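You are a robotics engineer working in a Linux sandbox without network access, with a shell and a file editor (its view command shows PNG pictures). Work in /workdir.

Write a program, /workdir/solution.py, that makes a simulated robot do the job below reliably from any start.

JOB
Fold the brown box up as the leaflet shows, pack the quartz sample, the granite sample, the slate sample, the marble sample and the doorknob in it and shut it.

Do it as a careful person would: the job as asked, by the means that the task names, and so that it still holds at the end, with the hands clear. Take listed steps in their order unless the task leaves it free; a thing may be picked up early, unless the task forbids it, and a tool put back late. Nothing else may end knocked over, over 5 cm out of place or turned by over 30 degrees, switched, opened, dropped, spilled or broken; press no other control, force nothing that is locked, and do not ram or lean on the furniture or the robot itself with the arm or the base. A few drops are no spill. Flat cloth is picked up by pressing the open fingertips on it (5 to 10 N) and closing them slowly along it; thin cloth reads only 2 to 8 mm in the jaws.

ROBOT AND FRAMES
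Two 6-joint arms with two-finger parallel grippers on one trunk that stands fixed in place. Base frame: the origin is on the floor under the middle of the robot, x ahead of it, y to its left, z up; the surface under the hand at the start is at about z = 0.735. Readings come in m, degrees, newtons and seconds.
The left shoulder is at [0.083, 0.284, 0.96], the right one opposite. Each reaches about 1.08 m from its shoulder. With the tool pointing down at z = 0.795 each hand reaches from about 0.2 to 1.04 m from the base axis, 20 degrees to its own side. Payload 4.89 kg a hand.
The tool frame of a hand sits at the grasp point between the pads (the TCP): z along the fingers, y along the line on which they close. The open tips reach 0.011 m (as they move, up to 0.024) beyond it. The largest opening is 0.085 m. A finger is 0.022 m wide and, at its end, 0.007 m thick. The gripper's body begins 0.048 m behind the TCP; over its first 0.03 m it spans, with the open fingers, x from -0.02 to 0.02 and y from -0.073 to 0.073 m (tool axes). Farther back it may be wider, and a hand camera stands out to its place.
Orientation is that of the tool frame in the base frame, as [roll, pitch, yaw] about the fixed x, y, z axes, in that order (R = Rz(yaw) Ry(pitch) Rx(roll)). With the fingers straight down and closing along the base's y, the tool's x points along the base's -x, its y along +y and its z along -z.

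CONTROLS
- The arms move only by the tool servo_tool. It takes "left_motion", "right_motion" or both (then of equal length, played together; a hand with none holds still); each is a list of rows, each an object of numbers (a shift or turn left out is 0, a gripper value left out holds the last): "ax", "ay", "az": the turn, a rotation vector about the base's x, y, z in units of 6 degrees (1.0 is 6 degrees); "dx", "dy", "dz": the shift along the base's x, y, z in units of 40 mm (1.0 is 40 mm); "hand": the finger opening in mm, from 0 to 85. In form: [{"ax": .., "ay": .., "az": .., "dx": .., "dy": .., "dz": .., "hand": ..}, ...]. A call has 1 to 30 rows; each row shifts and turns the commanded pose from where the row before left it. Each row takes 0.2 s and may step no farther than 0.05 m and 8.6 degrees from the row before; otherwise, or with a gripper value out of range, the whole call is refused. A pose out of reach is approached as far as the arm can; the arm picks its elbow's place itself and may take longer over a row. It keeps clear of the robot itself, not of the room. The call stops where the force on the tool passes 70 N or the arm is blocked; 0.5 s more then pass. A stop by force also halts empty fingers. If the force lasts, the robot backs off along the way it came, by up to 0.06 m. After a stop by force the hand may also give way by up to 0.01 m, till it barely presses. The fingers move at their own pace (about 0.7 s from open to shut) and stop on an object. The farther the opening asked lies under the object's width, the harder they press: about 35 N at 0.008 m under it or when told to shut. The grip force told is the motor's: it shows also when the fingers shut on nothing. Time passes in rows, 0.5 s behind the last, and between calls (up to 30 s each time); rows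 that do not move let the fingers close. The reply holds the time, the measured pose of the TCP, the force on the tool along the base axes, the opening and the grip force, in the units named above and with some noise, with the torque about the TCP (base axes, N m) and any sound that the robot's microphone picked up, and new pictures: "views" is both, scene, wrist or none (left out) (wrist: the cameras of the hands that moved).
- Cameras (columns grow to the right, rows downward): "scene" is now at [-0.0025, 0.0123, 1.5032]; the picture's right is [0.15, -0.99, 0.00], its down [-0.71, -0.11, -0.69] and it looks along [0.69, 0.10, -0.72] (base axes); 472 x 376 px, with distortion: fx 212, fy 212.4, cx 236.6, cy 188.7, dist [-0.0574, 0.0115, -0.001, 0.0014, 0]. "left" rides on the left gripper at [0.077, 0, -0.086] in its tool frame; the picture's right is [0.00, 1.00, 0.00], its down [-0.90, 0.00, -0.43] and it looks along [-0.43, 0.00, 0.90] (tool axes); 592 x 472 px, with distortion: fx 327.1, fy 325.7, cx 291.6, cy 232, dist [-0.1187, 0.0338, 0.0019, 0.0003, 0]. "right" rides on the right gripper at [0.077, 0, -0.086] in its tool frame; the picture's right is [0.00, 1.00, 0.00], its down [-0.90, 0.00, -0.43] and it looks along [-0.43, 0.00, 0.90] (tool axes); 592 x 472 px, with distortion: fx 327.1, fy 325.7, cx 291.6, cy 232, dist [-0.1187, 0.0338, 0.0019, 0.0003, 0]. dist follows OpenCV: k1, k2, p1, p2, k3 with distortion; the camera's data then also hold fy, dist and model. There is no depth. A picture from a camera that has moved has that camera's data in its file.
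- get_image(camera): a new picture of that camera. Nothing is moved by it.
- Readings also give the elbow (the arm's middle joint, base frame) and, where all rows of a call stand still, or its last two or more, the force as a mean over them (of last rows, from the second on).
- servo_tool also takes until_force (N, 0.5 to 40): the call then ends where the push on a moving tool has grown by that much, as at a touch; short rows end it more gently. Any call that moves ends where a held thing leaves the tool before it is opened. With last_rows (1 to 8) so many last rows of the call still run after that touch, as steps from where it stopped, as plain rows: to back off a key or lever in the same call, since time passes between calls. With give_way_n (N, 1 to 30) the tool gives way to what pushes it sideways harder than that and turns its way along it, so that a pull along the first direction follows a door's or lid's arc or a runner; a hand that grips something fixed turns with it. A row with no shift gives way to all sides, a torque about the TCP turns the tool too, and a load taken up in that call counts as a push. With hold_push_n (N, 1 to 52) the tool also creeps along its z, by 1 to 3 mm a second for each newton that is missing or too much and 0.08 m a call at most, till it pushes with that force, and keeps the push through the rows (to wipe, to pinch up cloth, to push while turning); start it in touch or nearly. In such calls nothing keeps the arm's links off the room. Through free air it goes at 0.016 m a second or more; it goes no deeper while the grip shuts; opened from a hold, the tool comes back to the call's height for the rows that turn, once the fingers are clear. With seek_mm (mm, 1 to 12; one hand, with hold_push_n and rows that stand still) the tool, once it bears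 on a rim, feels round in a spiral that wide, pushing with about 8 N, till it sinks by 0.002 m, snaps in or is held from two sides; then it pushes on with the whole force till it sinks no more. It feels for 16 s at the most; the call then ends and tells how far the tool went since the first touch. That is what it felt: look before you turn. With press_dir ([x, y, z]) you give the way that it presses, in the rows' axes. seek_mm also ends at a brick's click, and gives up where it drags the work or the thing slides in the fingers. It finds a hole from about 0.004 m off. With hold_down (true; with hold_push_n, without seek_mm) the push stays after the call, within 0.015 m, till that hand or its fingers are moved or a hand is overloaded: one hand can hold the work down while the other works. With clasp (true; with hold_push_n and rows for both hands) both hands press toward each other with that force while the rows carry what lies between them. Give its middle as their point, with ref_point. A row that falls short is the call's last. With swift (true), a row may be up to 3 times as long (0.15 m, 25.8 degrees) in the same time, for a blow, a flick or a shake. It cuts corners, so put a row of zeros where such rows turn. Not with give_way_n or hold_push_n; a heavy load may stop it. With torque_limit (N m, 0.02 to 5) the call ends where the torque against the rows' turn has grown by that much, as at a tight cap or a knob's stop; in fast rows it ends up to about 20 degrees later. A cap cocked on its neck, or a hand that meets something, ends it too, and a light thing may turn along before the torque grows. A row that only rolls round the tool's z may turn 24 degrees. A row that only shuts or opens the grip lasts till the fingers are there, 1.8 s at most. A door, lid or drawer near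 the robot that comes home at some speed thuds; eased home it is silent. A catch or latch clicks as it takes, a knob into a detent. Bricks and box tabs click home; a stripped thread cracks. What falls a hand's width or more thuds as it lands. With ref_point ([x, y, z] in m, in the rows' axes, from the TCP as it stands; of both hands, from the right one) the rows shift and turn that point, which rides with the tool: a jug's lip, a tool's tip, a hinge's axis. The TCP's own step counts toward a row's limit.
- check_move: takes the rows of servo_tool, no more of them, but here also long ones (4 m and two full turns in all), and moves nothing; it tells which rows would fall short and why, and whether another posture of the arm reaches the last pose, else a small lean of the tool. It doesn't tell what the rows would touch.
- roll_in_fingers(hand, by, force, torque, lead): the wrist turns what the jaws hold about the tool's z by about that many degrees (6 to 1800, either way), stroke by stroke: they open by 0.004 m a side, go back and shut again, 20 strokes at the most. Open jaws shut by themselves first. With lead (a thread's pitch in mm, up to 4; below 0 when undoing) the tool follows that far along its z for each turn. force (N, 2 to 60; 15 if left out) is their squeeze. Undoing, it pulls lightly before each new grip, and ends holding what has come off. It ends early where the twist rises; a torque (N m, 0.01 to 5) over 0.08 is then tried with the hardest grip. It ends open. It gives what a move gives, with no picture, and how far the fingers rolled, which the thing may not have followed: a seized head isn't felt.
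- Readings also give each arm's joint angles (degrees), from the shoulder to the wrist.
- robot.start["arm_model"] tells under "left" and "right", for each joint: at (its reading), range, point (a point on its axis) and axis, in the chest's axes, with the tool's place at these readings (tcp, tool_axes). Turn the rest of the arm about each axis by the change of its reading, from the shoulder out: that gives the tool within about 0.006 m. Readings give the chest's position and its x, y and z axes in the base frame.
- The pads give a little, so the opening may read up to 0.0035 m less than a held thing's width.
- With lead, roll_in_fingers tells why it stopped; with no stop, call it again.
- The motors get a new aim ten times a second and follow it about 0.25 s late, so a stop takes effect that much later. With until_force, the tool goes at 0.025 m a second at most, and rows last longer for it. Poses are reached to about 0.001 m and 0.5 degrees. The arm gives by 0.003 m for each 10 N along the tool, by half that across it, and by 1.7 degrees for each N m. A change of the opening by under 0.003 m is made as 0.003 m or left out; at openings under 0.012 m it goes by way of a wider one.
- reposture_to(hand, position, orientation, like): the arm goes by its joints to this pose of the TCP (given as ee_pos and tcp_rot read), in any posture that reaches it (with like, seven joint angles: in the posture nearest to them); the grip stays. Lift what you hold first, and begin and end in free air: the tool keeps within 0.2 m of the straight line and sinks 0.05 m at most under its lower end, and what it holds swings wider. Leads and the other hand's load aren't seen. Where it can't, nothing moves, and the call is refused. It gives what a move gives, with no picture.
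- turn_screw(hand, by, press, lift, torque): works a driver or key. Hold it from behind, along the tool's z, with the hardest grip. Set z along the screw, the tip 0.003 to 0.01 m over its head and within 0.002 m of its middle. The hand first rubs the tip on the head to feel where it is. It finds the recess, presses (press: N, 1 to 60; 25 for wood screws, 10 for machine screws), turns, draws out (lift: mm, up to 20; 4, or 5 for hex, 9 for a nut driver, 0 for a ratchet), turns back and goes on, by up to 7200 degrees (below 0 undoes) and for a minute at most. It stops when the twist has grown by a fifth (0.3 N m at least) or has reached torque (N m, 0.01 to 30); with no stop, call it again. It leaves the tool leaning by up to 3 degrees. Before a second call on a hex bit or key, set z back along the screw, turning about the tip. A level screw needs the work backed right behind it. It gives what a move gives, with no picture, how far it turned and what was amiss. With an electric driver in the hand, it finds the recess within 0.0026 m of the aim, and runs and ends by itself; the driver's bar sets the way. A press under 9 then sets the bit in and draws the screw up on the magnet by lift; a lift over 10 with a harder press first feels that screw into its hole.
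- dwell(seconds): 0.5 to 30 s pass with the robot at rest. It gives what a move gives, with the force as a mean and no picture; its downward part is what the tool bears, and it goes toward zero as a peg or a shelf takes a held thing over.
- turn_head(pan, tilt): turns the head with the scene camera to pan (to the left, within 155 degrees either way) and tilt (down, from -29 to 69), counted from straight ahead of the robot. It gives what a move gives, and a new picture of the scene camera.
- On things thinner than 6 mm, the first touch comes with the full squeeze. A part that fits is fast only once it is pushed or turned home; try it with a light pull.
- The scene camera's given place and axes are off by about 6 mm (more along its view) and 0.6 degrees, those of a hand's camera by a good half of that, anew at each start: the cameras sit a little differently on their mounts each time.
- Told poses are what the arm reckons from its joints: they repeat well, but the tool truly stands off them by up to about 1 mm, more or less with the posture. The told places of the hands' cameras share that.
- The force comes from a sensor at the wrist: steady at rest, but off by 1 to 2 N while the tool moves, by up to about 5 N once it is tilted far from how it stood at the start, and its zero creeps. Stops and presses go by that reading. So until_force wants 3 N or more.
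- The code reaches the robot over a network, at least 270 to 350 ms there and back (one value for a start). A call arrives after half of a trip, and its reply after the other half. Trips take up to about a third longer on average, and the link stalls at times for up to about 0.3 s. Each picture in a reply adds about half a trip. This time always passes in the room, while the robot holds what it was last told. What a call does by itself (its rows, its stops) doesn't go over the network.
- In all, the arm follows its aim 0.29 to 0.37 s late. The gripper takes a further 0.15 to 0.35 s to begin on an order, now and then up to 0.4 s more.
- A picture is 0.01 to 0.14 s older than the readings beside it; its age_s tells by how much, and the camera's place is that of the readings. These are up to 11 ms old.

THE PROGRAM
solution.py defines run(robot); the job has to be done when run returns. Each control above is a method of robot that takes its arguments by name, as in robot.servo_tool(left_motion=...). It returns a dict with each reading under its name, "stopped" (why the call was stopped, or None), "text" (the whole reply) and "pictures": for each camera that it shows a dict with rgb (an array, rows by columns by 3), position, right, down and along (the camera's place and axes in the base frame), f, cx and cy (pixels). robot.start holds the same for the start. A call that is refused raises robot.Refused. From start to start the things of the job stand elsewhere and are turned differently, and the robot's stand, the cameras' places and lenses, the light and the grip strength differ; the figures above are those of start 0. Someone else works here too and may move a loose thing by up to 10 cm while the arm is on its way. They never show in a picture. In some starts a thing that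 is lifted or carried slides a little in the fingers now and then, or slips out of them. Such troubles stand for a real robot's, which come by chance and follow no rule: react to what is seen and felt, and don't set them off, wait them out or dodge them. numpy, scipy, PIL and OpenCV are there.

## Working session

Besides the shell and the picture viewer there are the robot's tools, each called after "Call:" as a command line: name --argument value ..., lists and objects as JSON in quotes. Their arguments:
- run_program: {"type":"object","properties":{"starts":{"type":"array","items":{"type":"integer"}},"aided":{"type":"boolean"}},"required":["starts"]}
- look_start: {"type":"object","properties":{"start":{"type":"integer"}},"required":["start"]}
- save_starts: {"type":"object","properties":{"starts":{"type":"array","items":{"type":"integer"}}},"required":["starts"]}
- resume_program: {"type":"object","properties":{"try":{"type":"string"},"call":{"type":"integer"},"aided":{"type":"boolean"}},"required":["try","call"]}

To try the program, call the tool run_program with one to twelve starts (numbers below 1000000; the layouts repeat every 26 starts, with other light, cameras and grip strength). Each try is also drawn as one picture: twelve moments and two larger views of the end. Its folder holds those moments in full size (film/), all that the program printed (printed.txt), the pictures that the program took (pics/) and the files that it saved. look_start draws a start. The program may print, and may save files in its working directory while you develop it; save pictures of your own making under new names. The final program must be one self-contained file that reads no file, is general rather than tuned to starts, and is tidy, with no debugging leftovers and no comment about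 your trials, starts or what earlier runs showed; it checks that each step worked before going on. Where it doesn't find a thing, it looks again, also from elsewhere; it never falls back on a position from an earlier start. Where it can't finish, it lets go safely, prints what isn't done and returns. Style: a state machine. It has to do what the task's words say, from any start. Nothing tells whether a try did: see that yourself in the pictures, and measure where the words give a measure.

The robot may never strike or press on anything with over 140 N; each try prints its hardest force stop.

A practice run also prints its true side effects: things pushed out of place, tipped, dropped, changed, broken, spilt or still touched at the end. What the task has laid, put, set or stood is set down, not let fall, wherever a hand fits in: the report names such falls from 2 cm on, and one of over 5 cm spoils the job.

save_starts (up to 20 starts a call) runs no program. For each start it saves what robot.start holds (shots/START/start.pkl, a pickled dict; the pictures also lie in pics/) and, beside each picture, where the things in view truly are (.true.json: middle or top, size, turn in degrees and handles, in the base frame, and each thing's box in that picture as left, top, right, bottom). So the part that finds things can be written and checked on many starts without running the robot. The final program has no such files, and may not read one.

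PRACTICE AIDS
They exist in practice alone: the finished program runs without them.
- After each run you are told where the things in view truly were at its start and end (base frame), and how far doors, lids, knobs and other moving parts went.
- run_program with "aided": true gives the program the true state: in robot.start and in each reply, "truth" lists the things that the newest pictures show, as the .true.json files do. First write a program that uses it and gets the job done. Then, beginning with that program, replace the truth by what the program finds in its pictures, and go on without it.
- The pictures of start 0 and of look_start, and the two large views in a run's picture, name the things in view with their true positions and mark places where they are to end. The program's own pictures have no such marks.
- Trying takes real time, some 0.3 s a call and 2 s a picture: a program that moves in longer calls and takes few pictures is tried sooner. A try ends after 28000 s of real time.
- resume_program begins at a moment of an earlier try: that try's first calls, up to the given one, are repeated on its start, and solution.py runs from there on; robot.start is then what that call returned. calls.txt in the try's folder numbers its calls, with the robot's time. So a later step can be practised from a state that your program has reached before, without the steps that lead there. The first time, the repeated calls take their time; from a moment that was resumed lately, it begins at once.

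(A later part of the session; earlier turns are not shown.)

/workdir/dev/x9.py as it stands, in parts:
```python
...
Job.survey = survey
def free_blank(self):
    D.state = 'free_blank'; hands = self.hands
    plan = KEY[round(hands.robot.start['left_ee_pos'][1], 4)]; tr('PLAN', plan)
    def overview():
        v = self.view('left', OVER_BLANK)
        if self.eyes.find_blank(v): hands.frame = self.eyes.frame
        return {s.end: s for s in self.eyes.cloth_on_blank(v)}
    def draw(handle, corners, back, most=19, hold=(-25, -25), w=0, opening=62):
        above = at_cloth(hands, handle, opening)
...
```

```bash
cd /workdir; for r in 046_start24 047_start50 047_start76 045_start76 045_start24; do echo "== $r"; grep -v SNAP runs/$r/trace.txt | grep -E "free_blank|cloth_on|PLAN" | sed 's/ servo / /; s/array//g; s/  */ /g; s/\[ /[/g; s/free_blank //; s/stopped in row//' | cut -c1-125 | head -42; done
```

```text
== 046_start24
 EYES cloth_on_blank ['1 d48 [67.2 228.4] [103.2 271. ]'] [] cpu 0.0
#7 t17 L[103.3 270.8 130.1] f[-0.2 0.1 -1.2] w62.4 | b[-4.5 3.8] -0.2
#8 t20 R[-40.5 35.2 9.8] f[-1.2 0.1 0.1] w0.0 | b[-4.6 3.9] -0.2
#9 t22 R[-40.5 35. 9.1] f[-2.2 -11.3 44.8] w0.0 | b[-4.7 4.1] -0.3
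#10 t25 L[103.3 271.3 100.6] f[0. 0. -0.8] w62.4 | b[-4.7 4. ] -0.3
#11 t30 L[104. 271.3 10.4] f[-0.3 0.4 1.7] w62.4 | b[-4.5 4.5] -0.2  3 (left hand): the force on the tool changed by as much 
#12 t32 L[103.7 271.1 9.6] f[-0.7 -0.6 7.7] w63.2 | b[-4.5 4.5] -0.2
#13 t41 L[105.9 269.7 10.6] f[0.9 -4.5 7.6] w4.4 | b[-4.5 6.1] 0.2
#14 t43 L[103.6 276.2 11.3] f[0.7 -4.3 2.1] w4.4 | b[-4.5 6.1] 0.2
#15 t44 L[102. 282.1 12.2] f[-0.6 -4.2 0.6] w4.1 | b[-4.6 6.5] 0.3
#16 t46 L[100.1 289.1 12.1] f[0.3 -3.3 -0.9] w4.4 | b[-4.6 6.5] 0.3
#17 t48 L[97.5 295.5 13.6] f[0.2 -5. -1.3] w4.8 | b[-4.3 6.5] 0.5
#18 t50 L[96.9 301.9 11.9] f[-1.4 -5.9 -0.6] w2.7 | b[-4.5 7.1] 0.5
#19 t52 L[97. 309.4 12.7] f[-2.2 -7.4 -1. ] w2.7 | b[-4.6 7.3] 0.5
#20 t53 L[97.2 315.4 13.4] f[-3.2 -13.3 -1.6] w3.2 | b[-4.3 7.8] 0.7
#21 t55 L[99.3 317. 10.2] f[-5.8 -15. 0.4] w3.2 | b[-3.8 8.3] 0.8
#22 t56 L[102.9 322.5 10.9] f[-8.9 -19.7 0.6] w3.6 | b[-3.4 9.7] 0.9
#23 t59 L[141.4 282.9 16.6] f[-8.5 -0.5 -1. ] w2.7 | b[-2.1 7.8] -1.8
#24 t62 L[138.6 282.5 20.8] f[-0.3 0.4 -0.9] w60.0 | b[-2.3 7.9] -2.0
#25 t64 L[137.8 284.2 107.4] f[-0.6 0.4 -1.5] w60.0 | b[-2.2 7.9] -2.0
 EYES cloth_on_blank ['1 d22 [75.2 254. ] [111.2 295. ]'] [] cpu 0.0
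#30 t78 L[10.7 205. 7.4] f[-0.3 0.5 0.6] w0.0 R[9.5 -105.2 8.2] f[-1.7 -0.9 2.6] w0.0 | b[-5.6 4.7] -0.4
#31 t81 L[-22.1 205.4 4.6] f[3.6 1.3 10.1] w0.0 R[-22.7 -105.6 7.1] f[3.4 -0.5 10.1] w0.0 | b[-36.2 5.5] 0.2
#32 t83 L[3.9 205.3 75. ] f[-0.5 0.6 0.2] w0.0 | b[-8.4 5.4] 0.1
#33 t84 R[3.2 -105.7 74.6] f[-0.9 -0.1 0.1] w0.0 | b[-8.3 5.2] 0.0
 EYES cloth_on_blank ['1 d21 [74.6 255.7] [110.6 293. ]'] [] cpu 0.0
#37 t94 L[110.9 293.4 129.7] f[-0.1 -0.2 -0.9] w62.4 | b[-5.9 4.9] -0.2
#38 t98 R[-40.3 35.7 9.7] f[-1.2 0.1 1.3] w0.0 | b[-5.9 5. ] -0.1
#39 t100 R[-40.1 35.4 9.2] f[-3.3 -14.6 43.3] w0.0 | b[-5.4 4.7] -0.1
#40 t102 L[111.3 293.4 99.4] f[-0.6 0.1 -1. ] w62.4 | b[-5.6 5.4] -0.3
#41 t107 L[111.1 293.5 12.1] f[-0.2 0.2 0.2] w62.4 | b[-5.3 5.6] -0.2  3 (left hand): the force on the tool changed by as muc
#42 t110 L[111.4 293.8 10.5] f[-0.6 -0.9 8.2] w63.2 | b[-5.2 5.7] -0.2
#43 t120 L[113.8 293.6 5.5] f[-1.3 -2.1 7.9] w6.5g | b[-5.4 6.5] -0.3
#44 t121 L[109.1 299.1 6.4] f[-0. -1.4 0.5] w6.0g | b[-5.4 6.7] -0.3
#45 t123 L[105.6 305.7 8.6] f[-0.7 -2.3 -1.2] w6.0g | b[-5.4 6.7] -0.3
#46 t125 L[101.6 310.9 10.9] f[-0.9 -5.2 -1.7] w6.5g | b[-5.3 6.7] -0.3
#47 t126 L[97.6 316.1 13. ] f[-1.2 -8.2 -2.1] w6.5g | b[-4.8 7.1] -0.3
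#48 t128 L[97.4 320.6 11.8] f[-2.5 -12. -1.8] w6.8g | b[-4.8 8.2] 0.2
#49 t130 L[97.3 326.9 12.7] f[-4.4 -16.2 -2.4] w7.1g | b[-4.1 10.1] 0.9
#50 t131 L[99.6 328.2 9.9] f[-6.1 -16.3 -1.6] w6.8g | b[-4.3 10.3] 0.8
#51 t133 L[102.7 333.2 9.6] f[-9.7 -21.8 -1.1] w6.8g | b[-3.8 11.3] 0.8
#52 t136 L[141.9 302.6 17.1] f[-9. -4.1 -1.9] w4.8g | b[-1.7 9.3] -2.7
== 047_start50
 EYES cloth_on_blank ['1 d48 [67.2 228.4] [103.2 271. ]'] [] cpu 0.0
#11 t16 L[102.5 270.8 129.4] f[0.1 -1. 0.5] w62.3 | b[0.5 5.7] 0.3
#12 t19 R[-25.1 -7. 9.2] f[1.8 1.1 0.6] w0.0 | b[0.4 5.8] 0.3
#13 t22 R[-24.9 -7. 8.3] f[-1.6 -10.2 43.8] w0.0 | b[0.4 5.8] 0.3
#14 t24 L[102.7 271.6 60.1] f[0.1 -0.4 0.2] w62.3 | b[0.4 6. ] 0.2
#15 t28 L[102.8 271. 8.6] f[-0.9 -0.1 2.8] w62.3 | b[0.4 6. ] 0.2  2 (left hand): the force on the tool changed by as much as
#16 t30 L[102.8 270.7 7.4] f[-1.7 -1.8 8. ] w63.5 | b[0.3 6.1] 0.2
#17 t38 L[104.6 269.7 8.1] f[-0.8 -3.3 8.1] w6.8 | b[0.7 6.3] 0.2
#18 t40 L[100.6 284.1 12.4] f[-0.6 -3.4 0.3] w2.5 | b[0.8 6.5] 0.1
#19 t42 L[98. 294.3 15. ] f[-1.9 -7.4 -0.4] w2.8 | b[1. 6.5] 0.1
#20 t44 L[99. 307.9 14.6] f[-2.6 -10.3 -0.3] w2.8 | b[2.9 13.5] 0.6
#21 t46 L[100.5 318.8 14.1] f[-5.7 -19.7 -0.2] w3.1 | b[3.3 14.8] 0.9
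#22 t47 L[101.2 328.8 15.1] f[-5.3 -16.9 -0.3] w2.8 | b[3.5 15.9] 1.0
#23 t49 L[102. 333.7 14.2] f[-7. -22.8 -1. ] w2.8 | b[3.7 16.1] 0.9
#24 t50 L[102.9 338.6 13.3] f[-9.5 -29. -0.8] w3.7 | b[4.1 18.1] 1.2
#25 t52 L[105.4 344.6 12.2] f[-11.4 -33.2 -0.4] w5.3g | b[4.5 20. ] 1.0
#26 t54 L[102.9 282.4 19.7] f[-0.2 -0.2 0.5] w2.5 | b[4.5 19.9] 1.0
#27 t56 L[101.5 282.9 24.7] f[0. -0.4 0.7] w59.5 | b[4.6 19.7] 1.1
#28 t58 L[100.7 284.3 110.1] f[-0.4 -0.6 0.1] w60.1 | b[4.7 19.5] 1.2
 EYES cloth_on_blank ['1 d30 [79. 244.2] [115. 271.]', '-1 d2 [114. 131.3] [150. 137.]'] [] cpu 0.0
#34 t72 L[9.8 205.7 7. ] f[-0.5 -1.9 1.5] w0.0 R[9.9 -104.5 6.8] f[0.5 -0.1 3.2] w0.0 | b[-0.1 8. ] 0.3
#35 t75 L[-23.5 205.3 3.7] f[3.6 -1.9 10.1] w0.0 R[-22.8 -104.7 6. ] f[5.3 -0.6 9.4] w0.0 | b[-30.8 8.4] 0.8
#36 t77 L[3.1 204.5 75. ] f[-0.2 -0.3 -0.1] w0.0 | b[-3.1 8.2] 0.9
#37 t78 R[3.2 -104.6 74.7] f[1.4 0.7 0.5] w0.0 | b[-2.6 8.1] 0.6
 EYES cloth_on_blank ['1 d30 [78.4 243.8] [114.4 279. ]'] [] cpu 0.0
#42 t88 L[113.6 279. 129.7] f[-0.8 -0.9 0.7] w62.3 | b[0.1 6.4] 0.4
#43 t91 R[-24.6 -8.2 8.8] f[0.9 -0.2 1.3] w0.0 | b[-0.2 6.6] 0.2
#44 t93 R[-24.5 -8.3 8.3] f[-1. -10.9 44.6] w0.0 | b[-0.2 6.9] 0.3
#45 t96 L[113.7 279.6 59.1] f[-0.2 -0.8 0.6] w62.3 | b[-0.2 6.7] 0.3
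#46 t99 L[114.1 279.6 11.3] f[-0.1 -0.4 2.9] w62.3 | b[-0.3 7. ] 0.3  2 (left hand): the force on the tool changed by as much
#47 t101 L[114.2 279. 10.1] f[0.1 -1.3 7.3] w63.5 | b[-0.3 7. ] 0.3
#48 t111 L[116.1 278.6 7.7] f[-1.3 -3.7 8.2] w5.3 | lid=-4 b[-0.1 7.7] 0.5
#49 t113 L[127.7 282.8 9.8] f[-4.3 -3.4 1.1] w5.6 | b[0.1 7.8] 0.4
#50 t114 L[135.2 285.2 10.3] f[-5.3 -3.1 1.4] w5.6 | b[0.3 7.8] -0.0
#51 t116 L[142.3 287.9 11.3] f[-5.4 -3.1 0.1] w5.3 | b[0.2 7.8] 0.0
#52 t118 L[149.9 290.8 12.5] f[-5.7 -3.5 0.6] w5.6 | b[0.4 7.9] 0.1
#53 t120 L[159.2 293.3 13.9] f[-1.3 -1.1 0. ] w2.5 | b[0.6 8. ] 0.0
#54 t122 L[172.4 297.4 15.8] f[-4.5 -2.8 0.3] w2.5 | b[0.8 8.1] -0.2
#55 t123 L[177. 299.3 16.3] f[-5.5 -3.9 0.4] w2.5 | b[0.9 8.2] -0.2
#56 t124 L[154.2 289.6 20.1] f[0.6 -0.8 0.3] w2.5 | b[1.1 8.3] -0.3
#57 t126 L[152.3 289.7 25. ] f[0.4 -0.8 0.2] w60.1 | b[1.3 8.4] -0.4
#58 t128 L[152. 290.3 110.3] f[0.4 -0.6 -0.1] w60.1 | b[1.3 8.4] -0.4
== 047_start76
 EYES cloth_on_blank ['1 d48 [67.2 228.4] [103.2 271. ]'] [] cpu 0.0
#7 t16 L[102.9 271. 129.7] f[-2.1 -0.4 0.8] w62.4 | b[-2.8 1.2] 0.2
#8 t19 R[-25.7 -8.3 9.5] f[0.1 1.4 -0.5] w0.0 | b[-3. 1.6] -0.1
#9 t22 R[-25.5 -8.4 8.5] f[-2.6 -8.5 43.4] w0.0 | b[-2.8 1.7] -0.0
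#10 t24 L[103.3 271.3 60.3] f[-1.7 -0.5 0.9] w62.4 | b[-2.8 1.6] 0.1
#11 t28 L[103.5 271. 9. ] f[-2.4 -0. 2.8] w62.4 | b[-2.8 1.8] -0.0  2 (left hand): the force on the tool changed by as much a
#12 t30 L[103.2 271.4 8. ] f[-1.8 -0.1 7.9] w62.8 | b[-2.8 1.8] -0.0
#13 t33 L[104.5 270.2 7.7] f[-3.5 -3.6 4.6] w33.1 | b[-2.8 1.8] -0.0  5 (left hand): LEFT
#14 t35 L[101.4 285.2 12.6] f[-2.2 -0.4 0.5] w29.3 | b[-2.6 1.9] 0.0
#15 t37 L[97.9 297.2 16.3] f[-2.3 -0.2 0.7] w32.4 | b[-2.5 1.8] 0.0
#16 t40 L[99.7 311.9 16.8] f[-1.6 -0.2 0.7] w32.4 | b[-2.5 1.9] 0.0
#17 t41 L[101.4 326.8 17.7] f[-2. -0.6 0.6] w32.4 | b[-2.5 1.9] 0.0
#18 t44 L[160.6 282.3 21.3] f[-2.7 0. 0.6] w32.0 | b[-2.6 2. ] 0.0
#19 t46 L[159.7 282.5 24.7] f[-2.7 0.1 0.8] w60.1 | b[-2.4 2.1] 0.0
#20 t48 L[159.9 283.7 110.5] f[-1.9 0.2 0.9] w60.5 | b[-2.4 2.2] 0.0
 EYES cloth_on_blank ['1 d46 [69.3 229.7] [105.3 279. ]'] [] cpu 0.0
#25 t61 L[105.4 280.6 129.6] f[-2.5 -0.3 1.4] w62.4 | b[-3.1 1.7] 0.0
#26 t64 R[-25.4 -7. 9.9] f[0. 1.9 -0.7] w0.0 | b[-3.2 1.7] 0.1
#27 t66 R[-25.6 -7.2 8.4] f[-2.5 -8.8 43.8] w0.0 | b[-2.8 1.9] 0.1
#28 t69 L[105.8 279.9 59.7] f[-1.7 -0.3 0.7] w62.0 | b[-2.8 1.9] 0.1
#29 t72 L[105.5 280. 9.8] f[-2.3 0.2 2.9] w62.4 | b[-2.9 1.9] 0.1  2 (left hand): the force on the tool changed by as much as
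#30 t74 L[105.5 279.6 8.9] f[-2.2 -0.5 7.8] w62.8 | b[-2.8 2. ] 0.1
#31 t84 L[107. 278.3 7.1] f[-4.1 -4.1 7.1] w4.4 | b[-2.7 3.1] 0.0
#32 t86 L[101.2 290.2 10.3] f[-4.2 -7.3 0.3] w4.8 | b[-2.7 3.1] 0.0
#33 t88 L[97.6 300.3 13.6] f[-4.2 -11. -0.1] w4.8 | b[-2.7 3.2] 0.0
#34 t91 L[99.7 314.6 13.6] f[-5.2 -13.4 0.2] w2.9 | b[-2.4 4. ] 0.2
#35 t92 L[100.6 321.9 13.8] f[-6.3 -15.5 0.4] w2.9 | b[-2.3 4.6] 0.2
#36 t94 L[101.1 329.5 13.7] f[-6.5 -14.8 -0.4] w2.9 | b[-2.3 4.8] 0.3
#37 t96 L[102.9 337.4 13.9] f[-6.8 -15.9 0.1] w2.9 | b[-2.3 5. ] 0.3
#38 t97 L[103.9 344.2 14. ] f[-7.5 -18.3 0.5] w2.9 | b[-1.9 5.4] 0.2
#39 t99 L[106.5 351.8 12.6] f[-2.5 0.7 1.4] w2.9 | b[16.1 61.6] -0.9 stops so far: 1, the hardest at 103 N  3 (right hand): t
PRINT Trouble while trying to free_blank:  3 (right hand): the force on the tool passed its limit at 103 N (the readings are 
#40 t102 L[105.7 349.8 109.6] f[-2.2 -0.2 0.4] w2.9 | nfe=3 ffe=3 F=4 lid=5 b[16.2 62.1] -0.6 stops so far: 1, the hardest at
 EYES cloth_on_blank ['1 d24 [91.2 234. ] [127.2 283. ]', '-1 d7 [113.8 123. ] [149.8 131. ]'] [] cpu 0.0
#45 t114 L[10.7 205.6 7.4] f[-0.9 0.4 1. ] w0.0 R[9.9 -104.7 7.1] f[-0.9 0.5 0.5] w0.0 | b[-0.8 0.5] 0.1 stops so far: 1, the
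#46 t118 L[-22.6 205.7 3.8] f[1.1 0.4 8.9] w0.0 R[-22. -104.5 6.2] f[5.1 0.4 9.4] w0.0 | fw=3 b[-30.8 1. ] 0.6 stops so far: 
#47 t120 L[3.6 205.4 75.6] f[-1.5 -0.3 1. ] w0.0 | b[-2.9 1.1] 0.7 stops so far: 1, the hardest at 103 N
#48 t121 R[3.7 -104.7 72.7] f[0.2 0.6 -1.4] w0.0 | b[-3.3 0.7] 0.5 stops so far: 1, the hardest at 103 N
 EYES cloth_on_blank ['1 d15 [85.5 256.9] [121.5 305. ]'] [] cpu 0.0
#52 t131 L[121.3 304.3 129.5] f[-2.4 -0.4 1.1] w62.4 | b[-2.9 0.7] 0.1 stops so far: 1, the hardest at 103 N
#53 t135 R[-25.5 -8.4 9.2] f[-0.3 0.7 0.9] w0.0 | b[-3. 0.9] 0.0 stops so far: 1, the hardest at 103 N
#54 t137 R[-25.2 -8.7 8.6] f[-2.2 -9.7 43.1] w0.0 | b[-3. 0.9] 0.0 stops so far: 1, the hardest at 103 N
== 045_start76
 EYES cloth_on_blank [126. 234.] [] cpu 0.0
PLAN 122 240 75 (-35, 0) 62
#7 t18 L[109.7 169.9 149.7] f[-0.2 0.1 0. ] w85.2 | b[-2.5 1.2] 0.1
#9 t23 L[121.3 239.3 89.8] f[-1.9 -0.5 0.1] w75.1 | b[-2.5 1.2] 0.1
#10 t26 R[-35.6 0.1 9.1] f[-0.1 1.5 0.1] w0.0 | b[-2.6 1.6] 0.0
#11 t28 R[-35.5 0.3 7.9] f[-4.1 -11.8 49.8] w0.0 | b[-2.3 1.8] -0.0
#12 t33 L[121. 238.7 10.6] f[-2. -0. 3.5] w75.7 | b[-2.4 1.8] -0.0  2 (left hand): the force on the tool changed by as much a
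#13 t36 L[121.9 238.1 8.2] f[-1.5 -1.7 8.1] w74.4 | b[-2. 2.] 0.1
#14 t49 L[124.6 239.2 8.7] f[-0.3 -0.3 8.1] w8.5g | b[-1.8 2.9] -0.0
#15 t52 L[127.9 248.2 11.9] f[-2.5 -0.4 0.6] w8.1g | b[-2. 3.] -0.1
#16 t55 L[131.9 255.3 13. ] f[-3. -1.2 0.1] w8.1g | b[-2. 2.9] -0.2
#17 t57 L[135.6 263.6 13.9] f[-5.7 -3.1 -0.3] w7.5g | b[-1.9 2.9] -0.2
#19 t60 L[138.5 270. 15.2] f[-8.4 -5.3 -0.4] w7.5g | b[-1.6 3.2] -0.3
#20 t62 L[142.3 277.3 16. ] f[-10.3 -7.7 -0.9] w8.1g | b[-0.5 3.7] -0.9
#21 t65 L[146.3 284.1 16.7] f[-11.1 -9.7 -0.9] w8.1g | b[0.2 3.8] -1.2
#23 t68 L[150.5 291.5 15.8] f[-11.5 -11.8 0.1] w8.1g | b[0.4 3.8] -1.4
#24 t70 L[154.6 299.5 16.2] f[-12.1 -12.2 -0.1] w8.1g | b[1. 4.2] -2.1
#25 t72 L[158.7 306.7 15.8] f[-13.7 -14.9 -0.1] w8.1g | b[1.4 4.4] -2.3
#27 t75 L[163.1 316.3 16.5] f[-12.2 -12.1 0.3] w7.5g | b[2.2 4.4] -2.8
#28 t78 L[167.3 322.9 16. ] f[-14.3 -14.7 0. ] w7.5g | b[2.4 4.8] -3.2
#29 t80 L[170.4 329.5 15.5] f[-15.6 -17.1 0.1] w7.5g | b[3.1 4.7] -3.7
#31 t83 L[175. 335.9 15.9] f[-17.1 -20.6 0.5] w7.5g | b[3.6 5.1] -4.2
#32 t85 L[178.8 342.7 15.1] f[-18.3 -22.3 0.5] w7.5g | b[3.9 5.4] -4.4
#33 t87 L[183.8 353.3 15.3] f[-1.3 -0.2 1. ] w6.0 | b[21. 34.1] -9.3 stops so far: 1, the hardest at 90 N  5 (right hand): th
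PRINT Trouble while trying to free_blank:  5 (right hand): the force on the tool passed its limit at 90 N (the readings are f
#34 t89 L[182.7 351.3 108.4] f[-2.3 -1.8 -1.9] w6.4 | F=3 b[21.1 37.1] -7.9 stops so far: 1, the hardest at 90 N
#35 t94 L[109.1 169.9 152. ] f[-0.1 0.2 -0.1] w85.2 | b[21.4 36.7] -8.0 stops so far: 1, the hardest at 90 N
#37 t96 R[-21.7 15.7 97.2] f[0. 1.5 -1.8] w0.0 | b[20.7 37.2] -7.7 stops so far: 1, the hardest at 90 N
#38 t100 L[18.2 60.6 250.5] f[0.1 0.3 -0.2] w0.0 | b[20.8 37.3] -7.7 stops so far: 1, the hardest at 90 N
#41 t106 L[10.5 205.4 8.2] f[-1.3 -0.8 1.8] w0.0 R[10.5 -104.8 7.5] f[0.2 0.9 0.7] w0.0 | b[-2.7 -0.2] -0.2 stops so far: 1, 
#42 t110 L[-30. 206. 3.9] f[1.3 -0.9 9.9] w0.0 R[-29.4 -104.5 6.2] f[5. 0.1 8.7] w0.0 | b[-38.7 0.2] 0.6 stops so far: 1, the
#43 t111 L[4. 205.2 75.6] f[-1.5 0.1 0.7] w0.0 | b[-4.2 0.3] 0.6 stops so far: 1, the hardest at 90 N
#44 t113 R[3.3 -104.8 73.7] f[-0.2 0.5 -1.4] w0.0 | b[-4. -0.2] 0.5 stops so far: 1, the hardest at 90 N
#45 t117 L[108.8 169.1 150.4] f[-0.5 0.3 -0.3] w84.8 | b[-3.9 -0.1] 0.3 stops so far: 1, the hardest at 90 N
#47 t121 L[18.7 60.7 249.9] f[-0.2 0.5 0. ] w0.0 | b[-3.9 0. ] 0.3 stops so far: 1, the hardest at 90 N
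#49 t126 L[9.8 205.6 6.7] f[-1.4 -0.2 0.9] w0.0 R[10.3 -105.3 7.2] f[-0.1 0.6 0.5] w0.0 | b[-2.2 0.4] 0.1 stops so far: 1, th
#50 t130 L[-30.4 206.4 4.1] f[2.3 0.4 9.7] w0.0 R[-30.1 -104.6 6.3] f[4.5 -0.1 8.8] w0.0 | b[-37.5 1.9] 1.0 stops so far: 1, 
#51 t131 L[3.3 205.5 74. ] f[-1.3 -0.3 0.5] w0.0 | b[-2.5 1.9] 1.0 stops so far: 1, the hardest at 90 N
#52 t133 R[2.7 -105.2 73.1] f[-0. 0.5 -1.4] w0.0 | b[-2.5 1.4] 0.5 stops so far: 1, the hardest at 90 N
#53 t136 L[109.2 169.6 149.8] f[-0.3 -0.2 0.1] w85.2 | b[-2.3 1.5] 0.5 stops so far: 1, the hardest at 90 N
== 045_start24
 EYES cloth_on_blank [126. 234.] [] cpu 0.0
PLAN 92 250 56 (-100, 105) 33
#7 t18 L[110.2 170.1 149.5] f[-0.2 0.1 0.4] w85.2 | b[-4.4 4. ] -0.2
#9 t23 L[92.2 249.6 90.5] f[-0.3 0.1 -0.9] w56.4 | b[-4.4 3.9] -0.2
#10 t27 R[-101.2 105.5 10.3] f[-0.6 0.3 1.4] w0.0 | b[-4.6 4. ] -0.3
#11 t29 R[-100.9 105.5 9.1] f[-3.2 -13.4 49. ] w0.0 | b[-4.6 4. ] -0.3
#12 t34 L[92.4 248.8 8.4] f[-0.3 -0.2 1.9] w56.4 | b[-4.4 4.3] -0.2  2 (left hand): the force on the tool changed by as much 
#13 t36 L[92.5 248.4 7.6] f[-0.9 -1.7 8.2] w56.8 | b[-4.4 4.3] -0.2
#14 t46 L[94.6 247.9 8. ] f[2.1 -2.7 8.6] w5.6 | b[-4. 5.3] 0.2
#15 t48 L[100.6 253.4 11.7] f[-1.4 -0.9 -1.4] w5.3 | b[-3.7 5.4] 0.3
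#16 t50 L[106.4 257.9 12. ] f[-5.9 -3.3 -0.4] w5.3 | b[-3.7 5.4] 0.3
#17 t53 L[113.4 262.6 13.6] f[-6.8 -4.1 -1.4] w5.3 | b[-4. 5.3] 0.2
#19 t57 L[121.3 267.8 15.2] f[-4. -2.3 -1.5] w3.2 | b[-4. 5.4] 0.1
#20 t59 L[127. 270.7 16.2] f[-10.9 -6.6 -1.8] w3.2 | b[-4.7 5.2] -0.5
#21 t61 L[131.8 273.7 15.1] f[-16.1 -11.3 -1.5] w3.2 | b[-4.1 5.5] -1.5
#23 t64 L[139. 277.3 14. ] f[-21.7 -14.8 -1.8] w2.7 | fw=-4 b[-3.4 6.2] -2.1
#24 t66 L[144.3 280.6 13.8] f[-27.1 -19.8 -2. ] w2.7 | fw=-4 b[-3. 6.2] -3.1
#25 t68 L[151.3 284.8 13. ] f[-31.2 -21.7 -2.1] w2.7 | fw=-4 b[-2.3 5.8] -3.5
#27 t72 L[157.2 287.7 12.1] f[-35.1 -25.9 -2. ] w2.7 | fw=-4 b[-1.2 6.4] -4.7
#28 t74 L[165.1 292.7 12.1] f[-35.8 -26.1 -1.9] w2.7 | fw=-4 b[-1.4 4.9] -6.7
#29 t76 L[172.8 297.3 12.5] f[-35.3 -26.1 -2.3] w2.7 | fw=-4 b[5. 9.8] -6.7
#31 t79 L[179.7 301.7 11.8] f[-37.4 -27.7 -2.3] w2.7 | fw=-4 b[10. 13.] -7.3
#32 t81 L[185.8 304.9 11.1] f[-44.1 -32. -1.9] w2.7 | fw=-4 b[11.5 13.6] -7.7
#33 t84 L[194.9 269.7 22.5] f[-11.2 -5. -2.4] w2.7 | fw=-3 B=3 b[1.5 3.2] -13.3
#34 t86 L[193.9 269. 25.3] f[-1.6 -1.2 -1.7] w50.0 | b[-0.8 1.7] -13.5
#35 t88 L[190.9 267.8 106.4] f[-6. -4.9 -4.7] w50.0 | ns=6 B=11 lid=6 b[-0.9 1.9] -13.4
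#36 t93 L[110.8 171.1 150.2] f[-0.3 0.1 0.2] w85.2 | b[-1.5 1.4] -13.5
#38 t96 R[-91. 112. 59.8] f[-0.2 0.2 0.5] w0.0 | b[-6.1 -3.5] -13.3
#39 t100 L[19.5 61.8 249.3] f[-0.3 0.7 -0.3] w0.0 | b[-6.2 -3.6] -13.4
#41 t106 L[10.1 205. 7.6] f[-1. 0.5 1.1] w0.0 R[10. -105.1 8.1] f[-1.3 0.5 2.5] w0.0 | b[-4.1 2.6] -0.2
#42 t110 L[-29.6 205.1 4.3] f[2.8 2.8 9. ] w0.0 R[-29.7 -105.2 7.2] f[3.9 -2.1 9.3] w0.0 | b[-41.6 3.1] 0.4
#43 t112 L[3.1 203.6 74. ] f[-0.6 0.2 0.3] w0.0 | b[-6.9 3. ] 0.4
#44 t113 R[2.9 -106. 74.1] f[-0.9 -0.3 -1.1] w0.0 | b[-7.1 2.7] 0.2
#45 t117 L[109.8 169.6 150.3] f[-0.3 0.2 -0.1] w85.2 | b[-7. 2.7] 0.2
#47 t122 L[18.6 59.7 250.2] f[-0.3 0.4 -0.3] w0.0 | b[-7.1 2.7] 0.3
#49 t127 L[10.4 204.7 7.3] f[-1. 0.8 1. ] w0.0 R[9.7 -104.5 8.4] f[-1.4 -1.3 1.9] w0.0 | b[-4.5 3.8] -0.2
#50 t130 L[-29.7 205. 4.5] f[2.9 1. 9.5] w0.0 R[-29.7 -104.5 7.1] f[4.1 -1.6 10.2] w0.0 | b[-43. 4.4] 0.4
#51 t132 L[3.8 204.5 75.1] f[-0.7 0.7 0.5] w0.0 | b[-8.3 4.6] 0.3
#52 t134 R[3.6 -104.9 73.7] f[-0.9 -0.2 -0.5] w0.0 | b[-7.8 4.4] 0.2
#53 t137 L[109.8 169.8 149.3] f[-0.5 -0.1 -0.4] w84.8 | b[-7.9 4.3] 0.1
```

```bash
cd /workdir; cmp solution.py dev/solution_054.py && echo same; wc -l solution.py dev/src/*.py; ls
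```

```text
same
  1810 solution.py
   142 dev/src/a_base.py
   214 dev/src/b_hands.py
   554 dev/src/c_vision.py
   289 dev/src/d_moves.py
   611 dev/src/e_job.py
  3620 total
dev
pics
runs
shots
solution.py
start0
```

```bash
cd /workdir; grep -n "def \|^class " dev/src/e_job.py; grep -n "press_lid\|lid_is_shut" dev/src/*.py
```

```text
32:def gripping(kind, yaw):
37:class Job:
67:    def __init__(self, robot):
76:    def run(self):
88:    def attempt(self):
96:    def back_off(self):
107:    def release(self, hand):
112:    def give_up(self, trouble):
121:    def view(self, hand, pose=None):
127:    def over_table(self, x, y, height, lean):
132:    def look(self, hand, pose, *names, panels=PANELS, cases=({},)):
142:    def bears(self, hand):
145:    def hold(self, hand, pose, newtons=35):
152:    def hold_base(self):
155:    def let_go(self, height=75):
161:    def goal(self):
164:    def is_placed(self, slack=1.0):
168:    def drag_box(self, right_v, goal):
179:    def next_bend(self, name, first, wanted, most):
186:    def fold_off_table(self, name, crease, top, seconds, lean, bite):
197:    def survey(self):
210:    def find_things(self, names, y):
223:    def place_blank(self):
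241:    def free_blank(self):
257:    def calibrate(self):
271:    def fold_far_side(self):
280:    def fold_near_side(self):
295:    def fold_ear(self, name, first, wanted):
301:    def fold_front_ears(self):
312:    def square_sides(self):
323:    def raise_front(self):
334:    def roll_front(self):
344:    def lock_front(self):
353:    def check_front(self):
359:    def shift_box(self):
379:    def hold_tray(self):
382:    def fold_back_ears(self):
393:    def raise_back(self):
402:    def hold_lid(self):
418:    def check_lid(self, *names):
431:    def fold_wings(self):
446:    def fold_flap(self):
452:    def free_lid(self):
463:    def pack(self):
485:    def spot_of(self, thing):
490:    def lies_at(self, thing, name):
497:    def grips_for(self, thing):
506:    def has_room(self, pose, others):
515:    def pick(self, thing, others, just_seen):
535:    def set_down(self, pose, lowest, opening):
540:    def put(self, grip, u, v):
575:    def swing_lid(self):
584:    def lid_is_shut(self):
588:    def shut_lid(self):
595:    def slide_back(self):
610:def run(robot):
dev/src/d_moves.py:284:def press_lid(hands):
dev/src/e_job.py:584:    def lid_is_shut(self):
dev/src/e_job.py:591:            press_lid(self.hands)
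dev/src/e_job.py:593:        return 'slide_back' if self.lid_is_shut() else 'shut_lid'
dev/src/e_job.py:605:        if not self.lid_is_shut():
```

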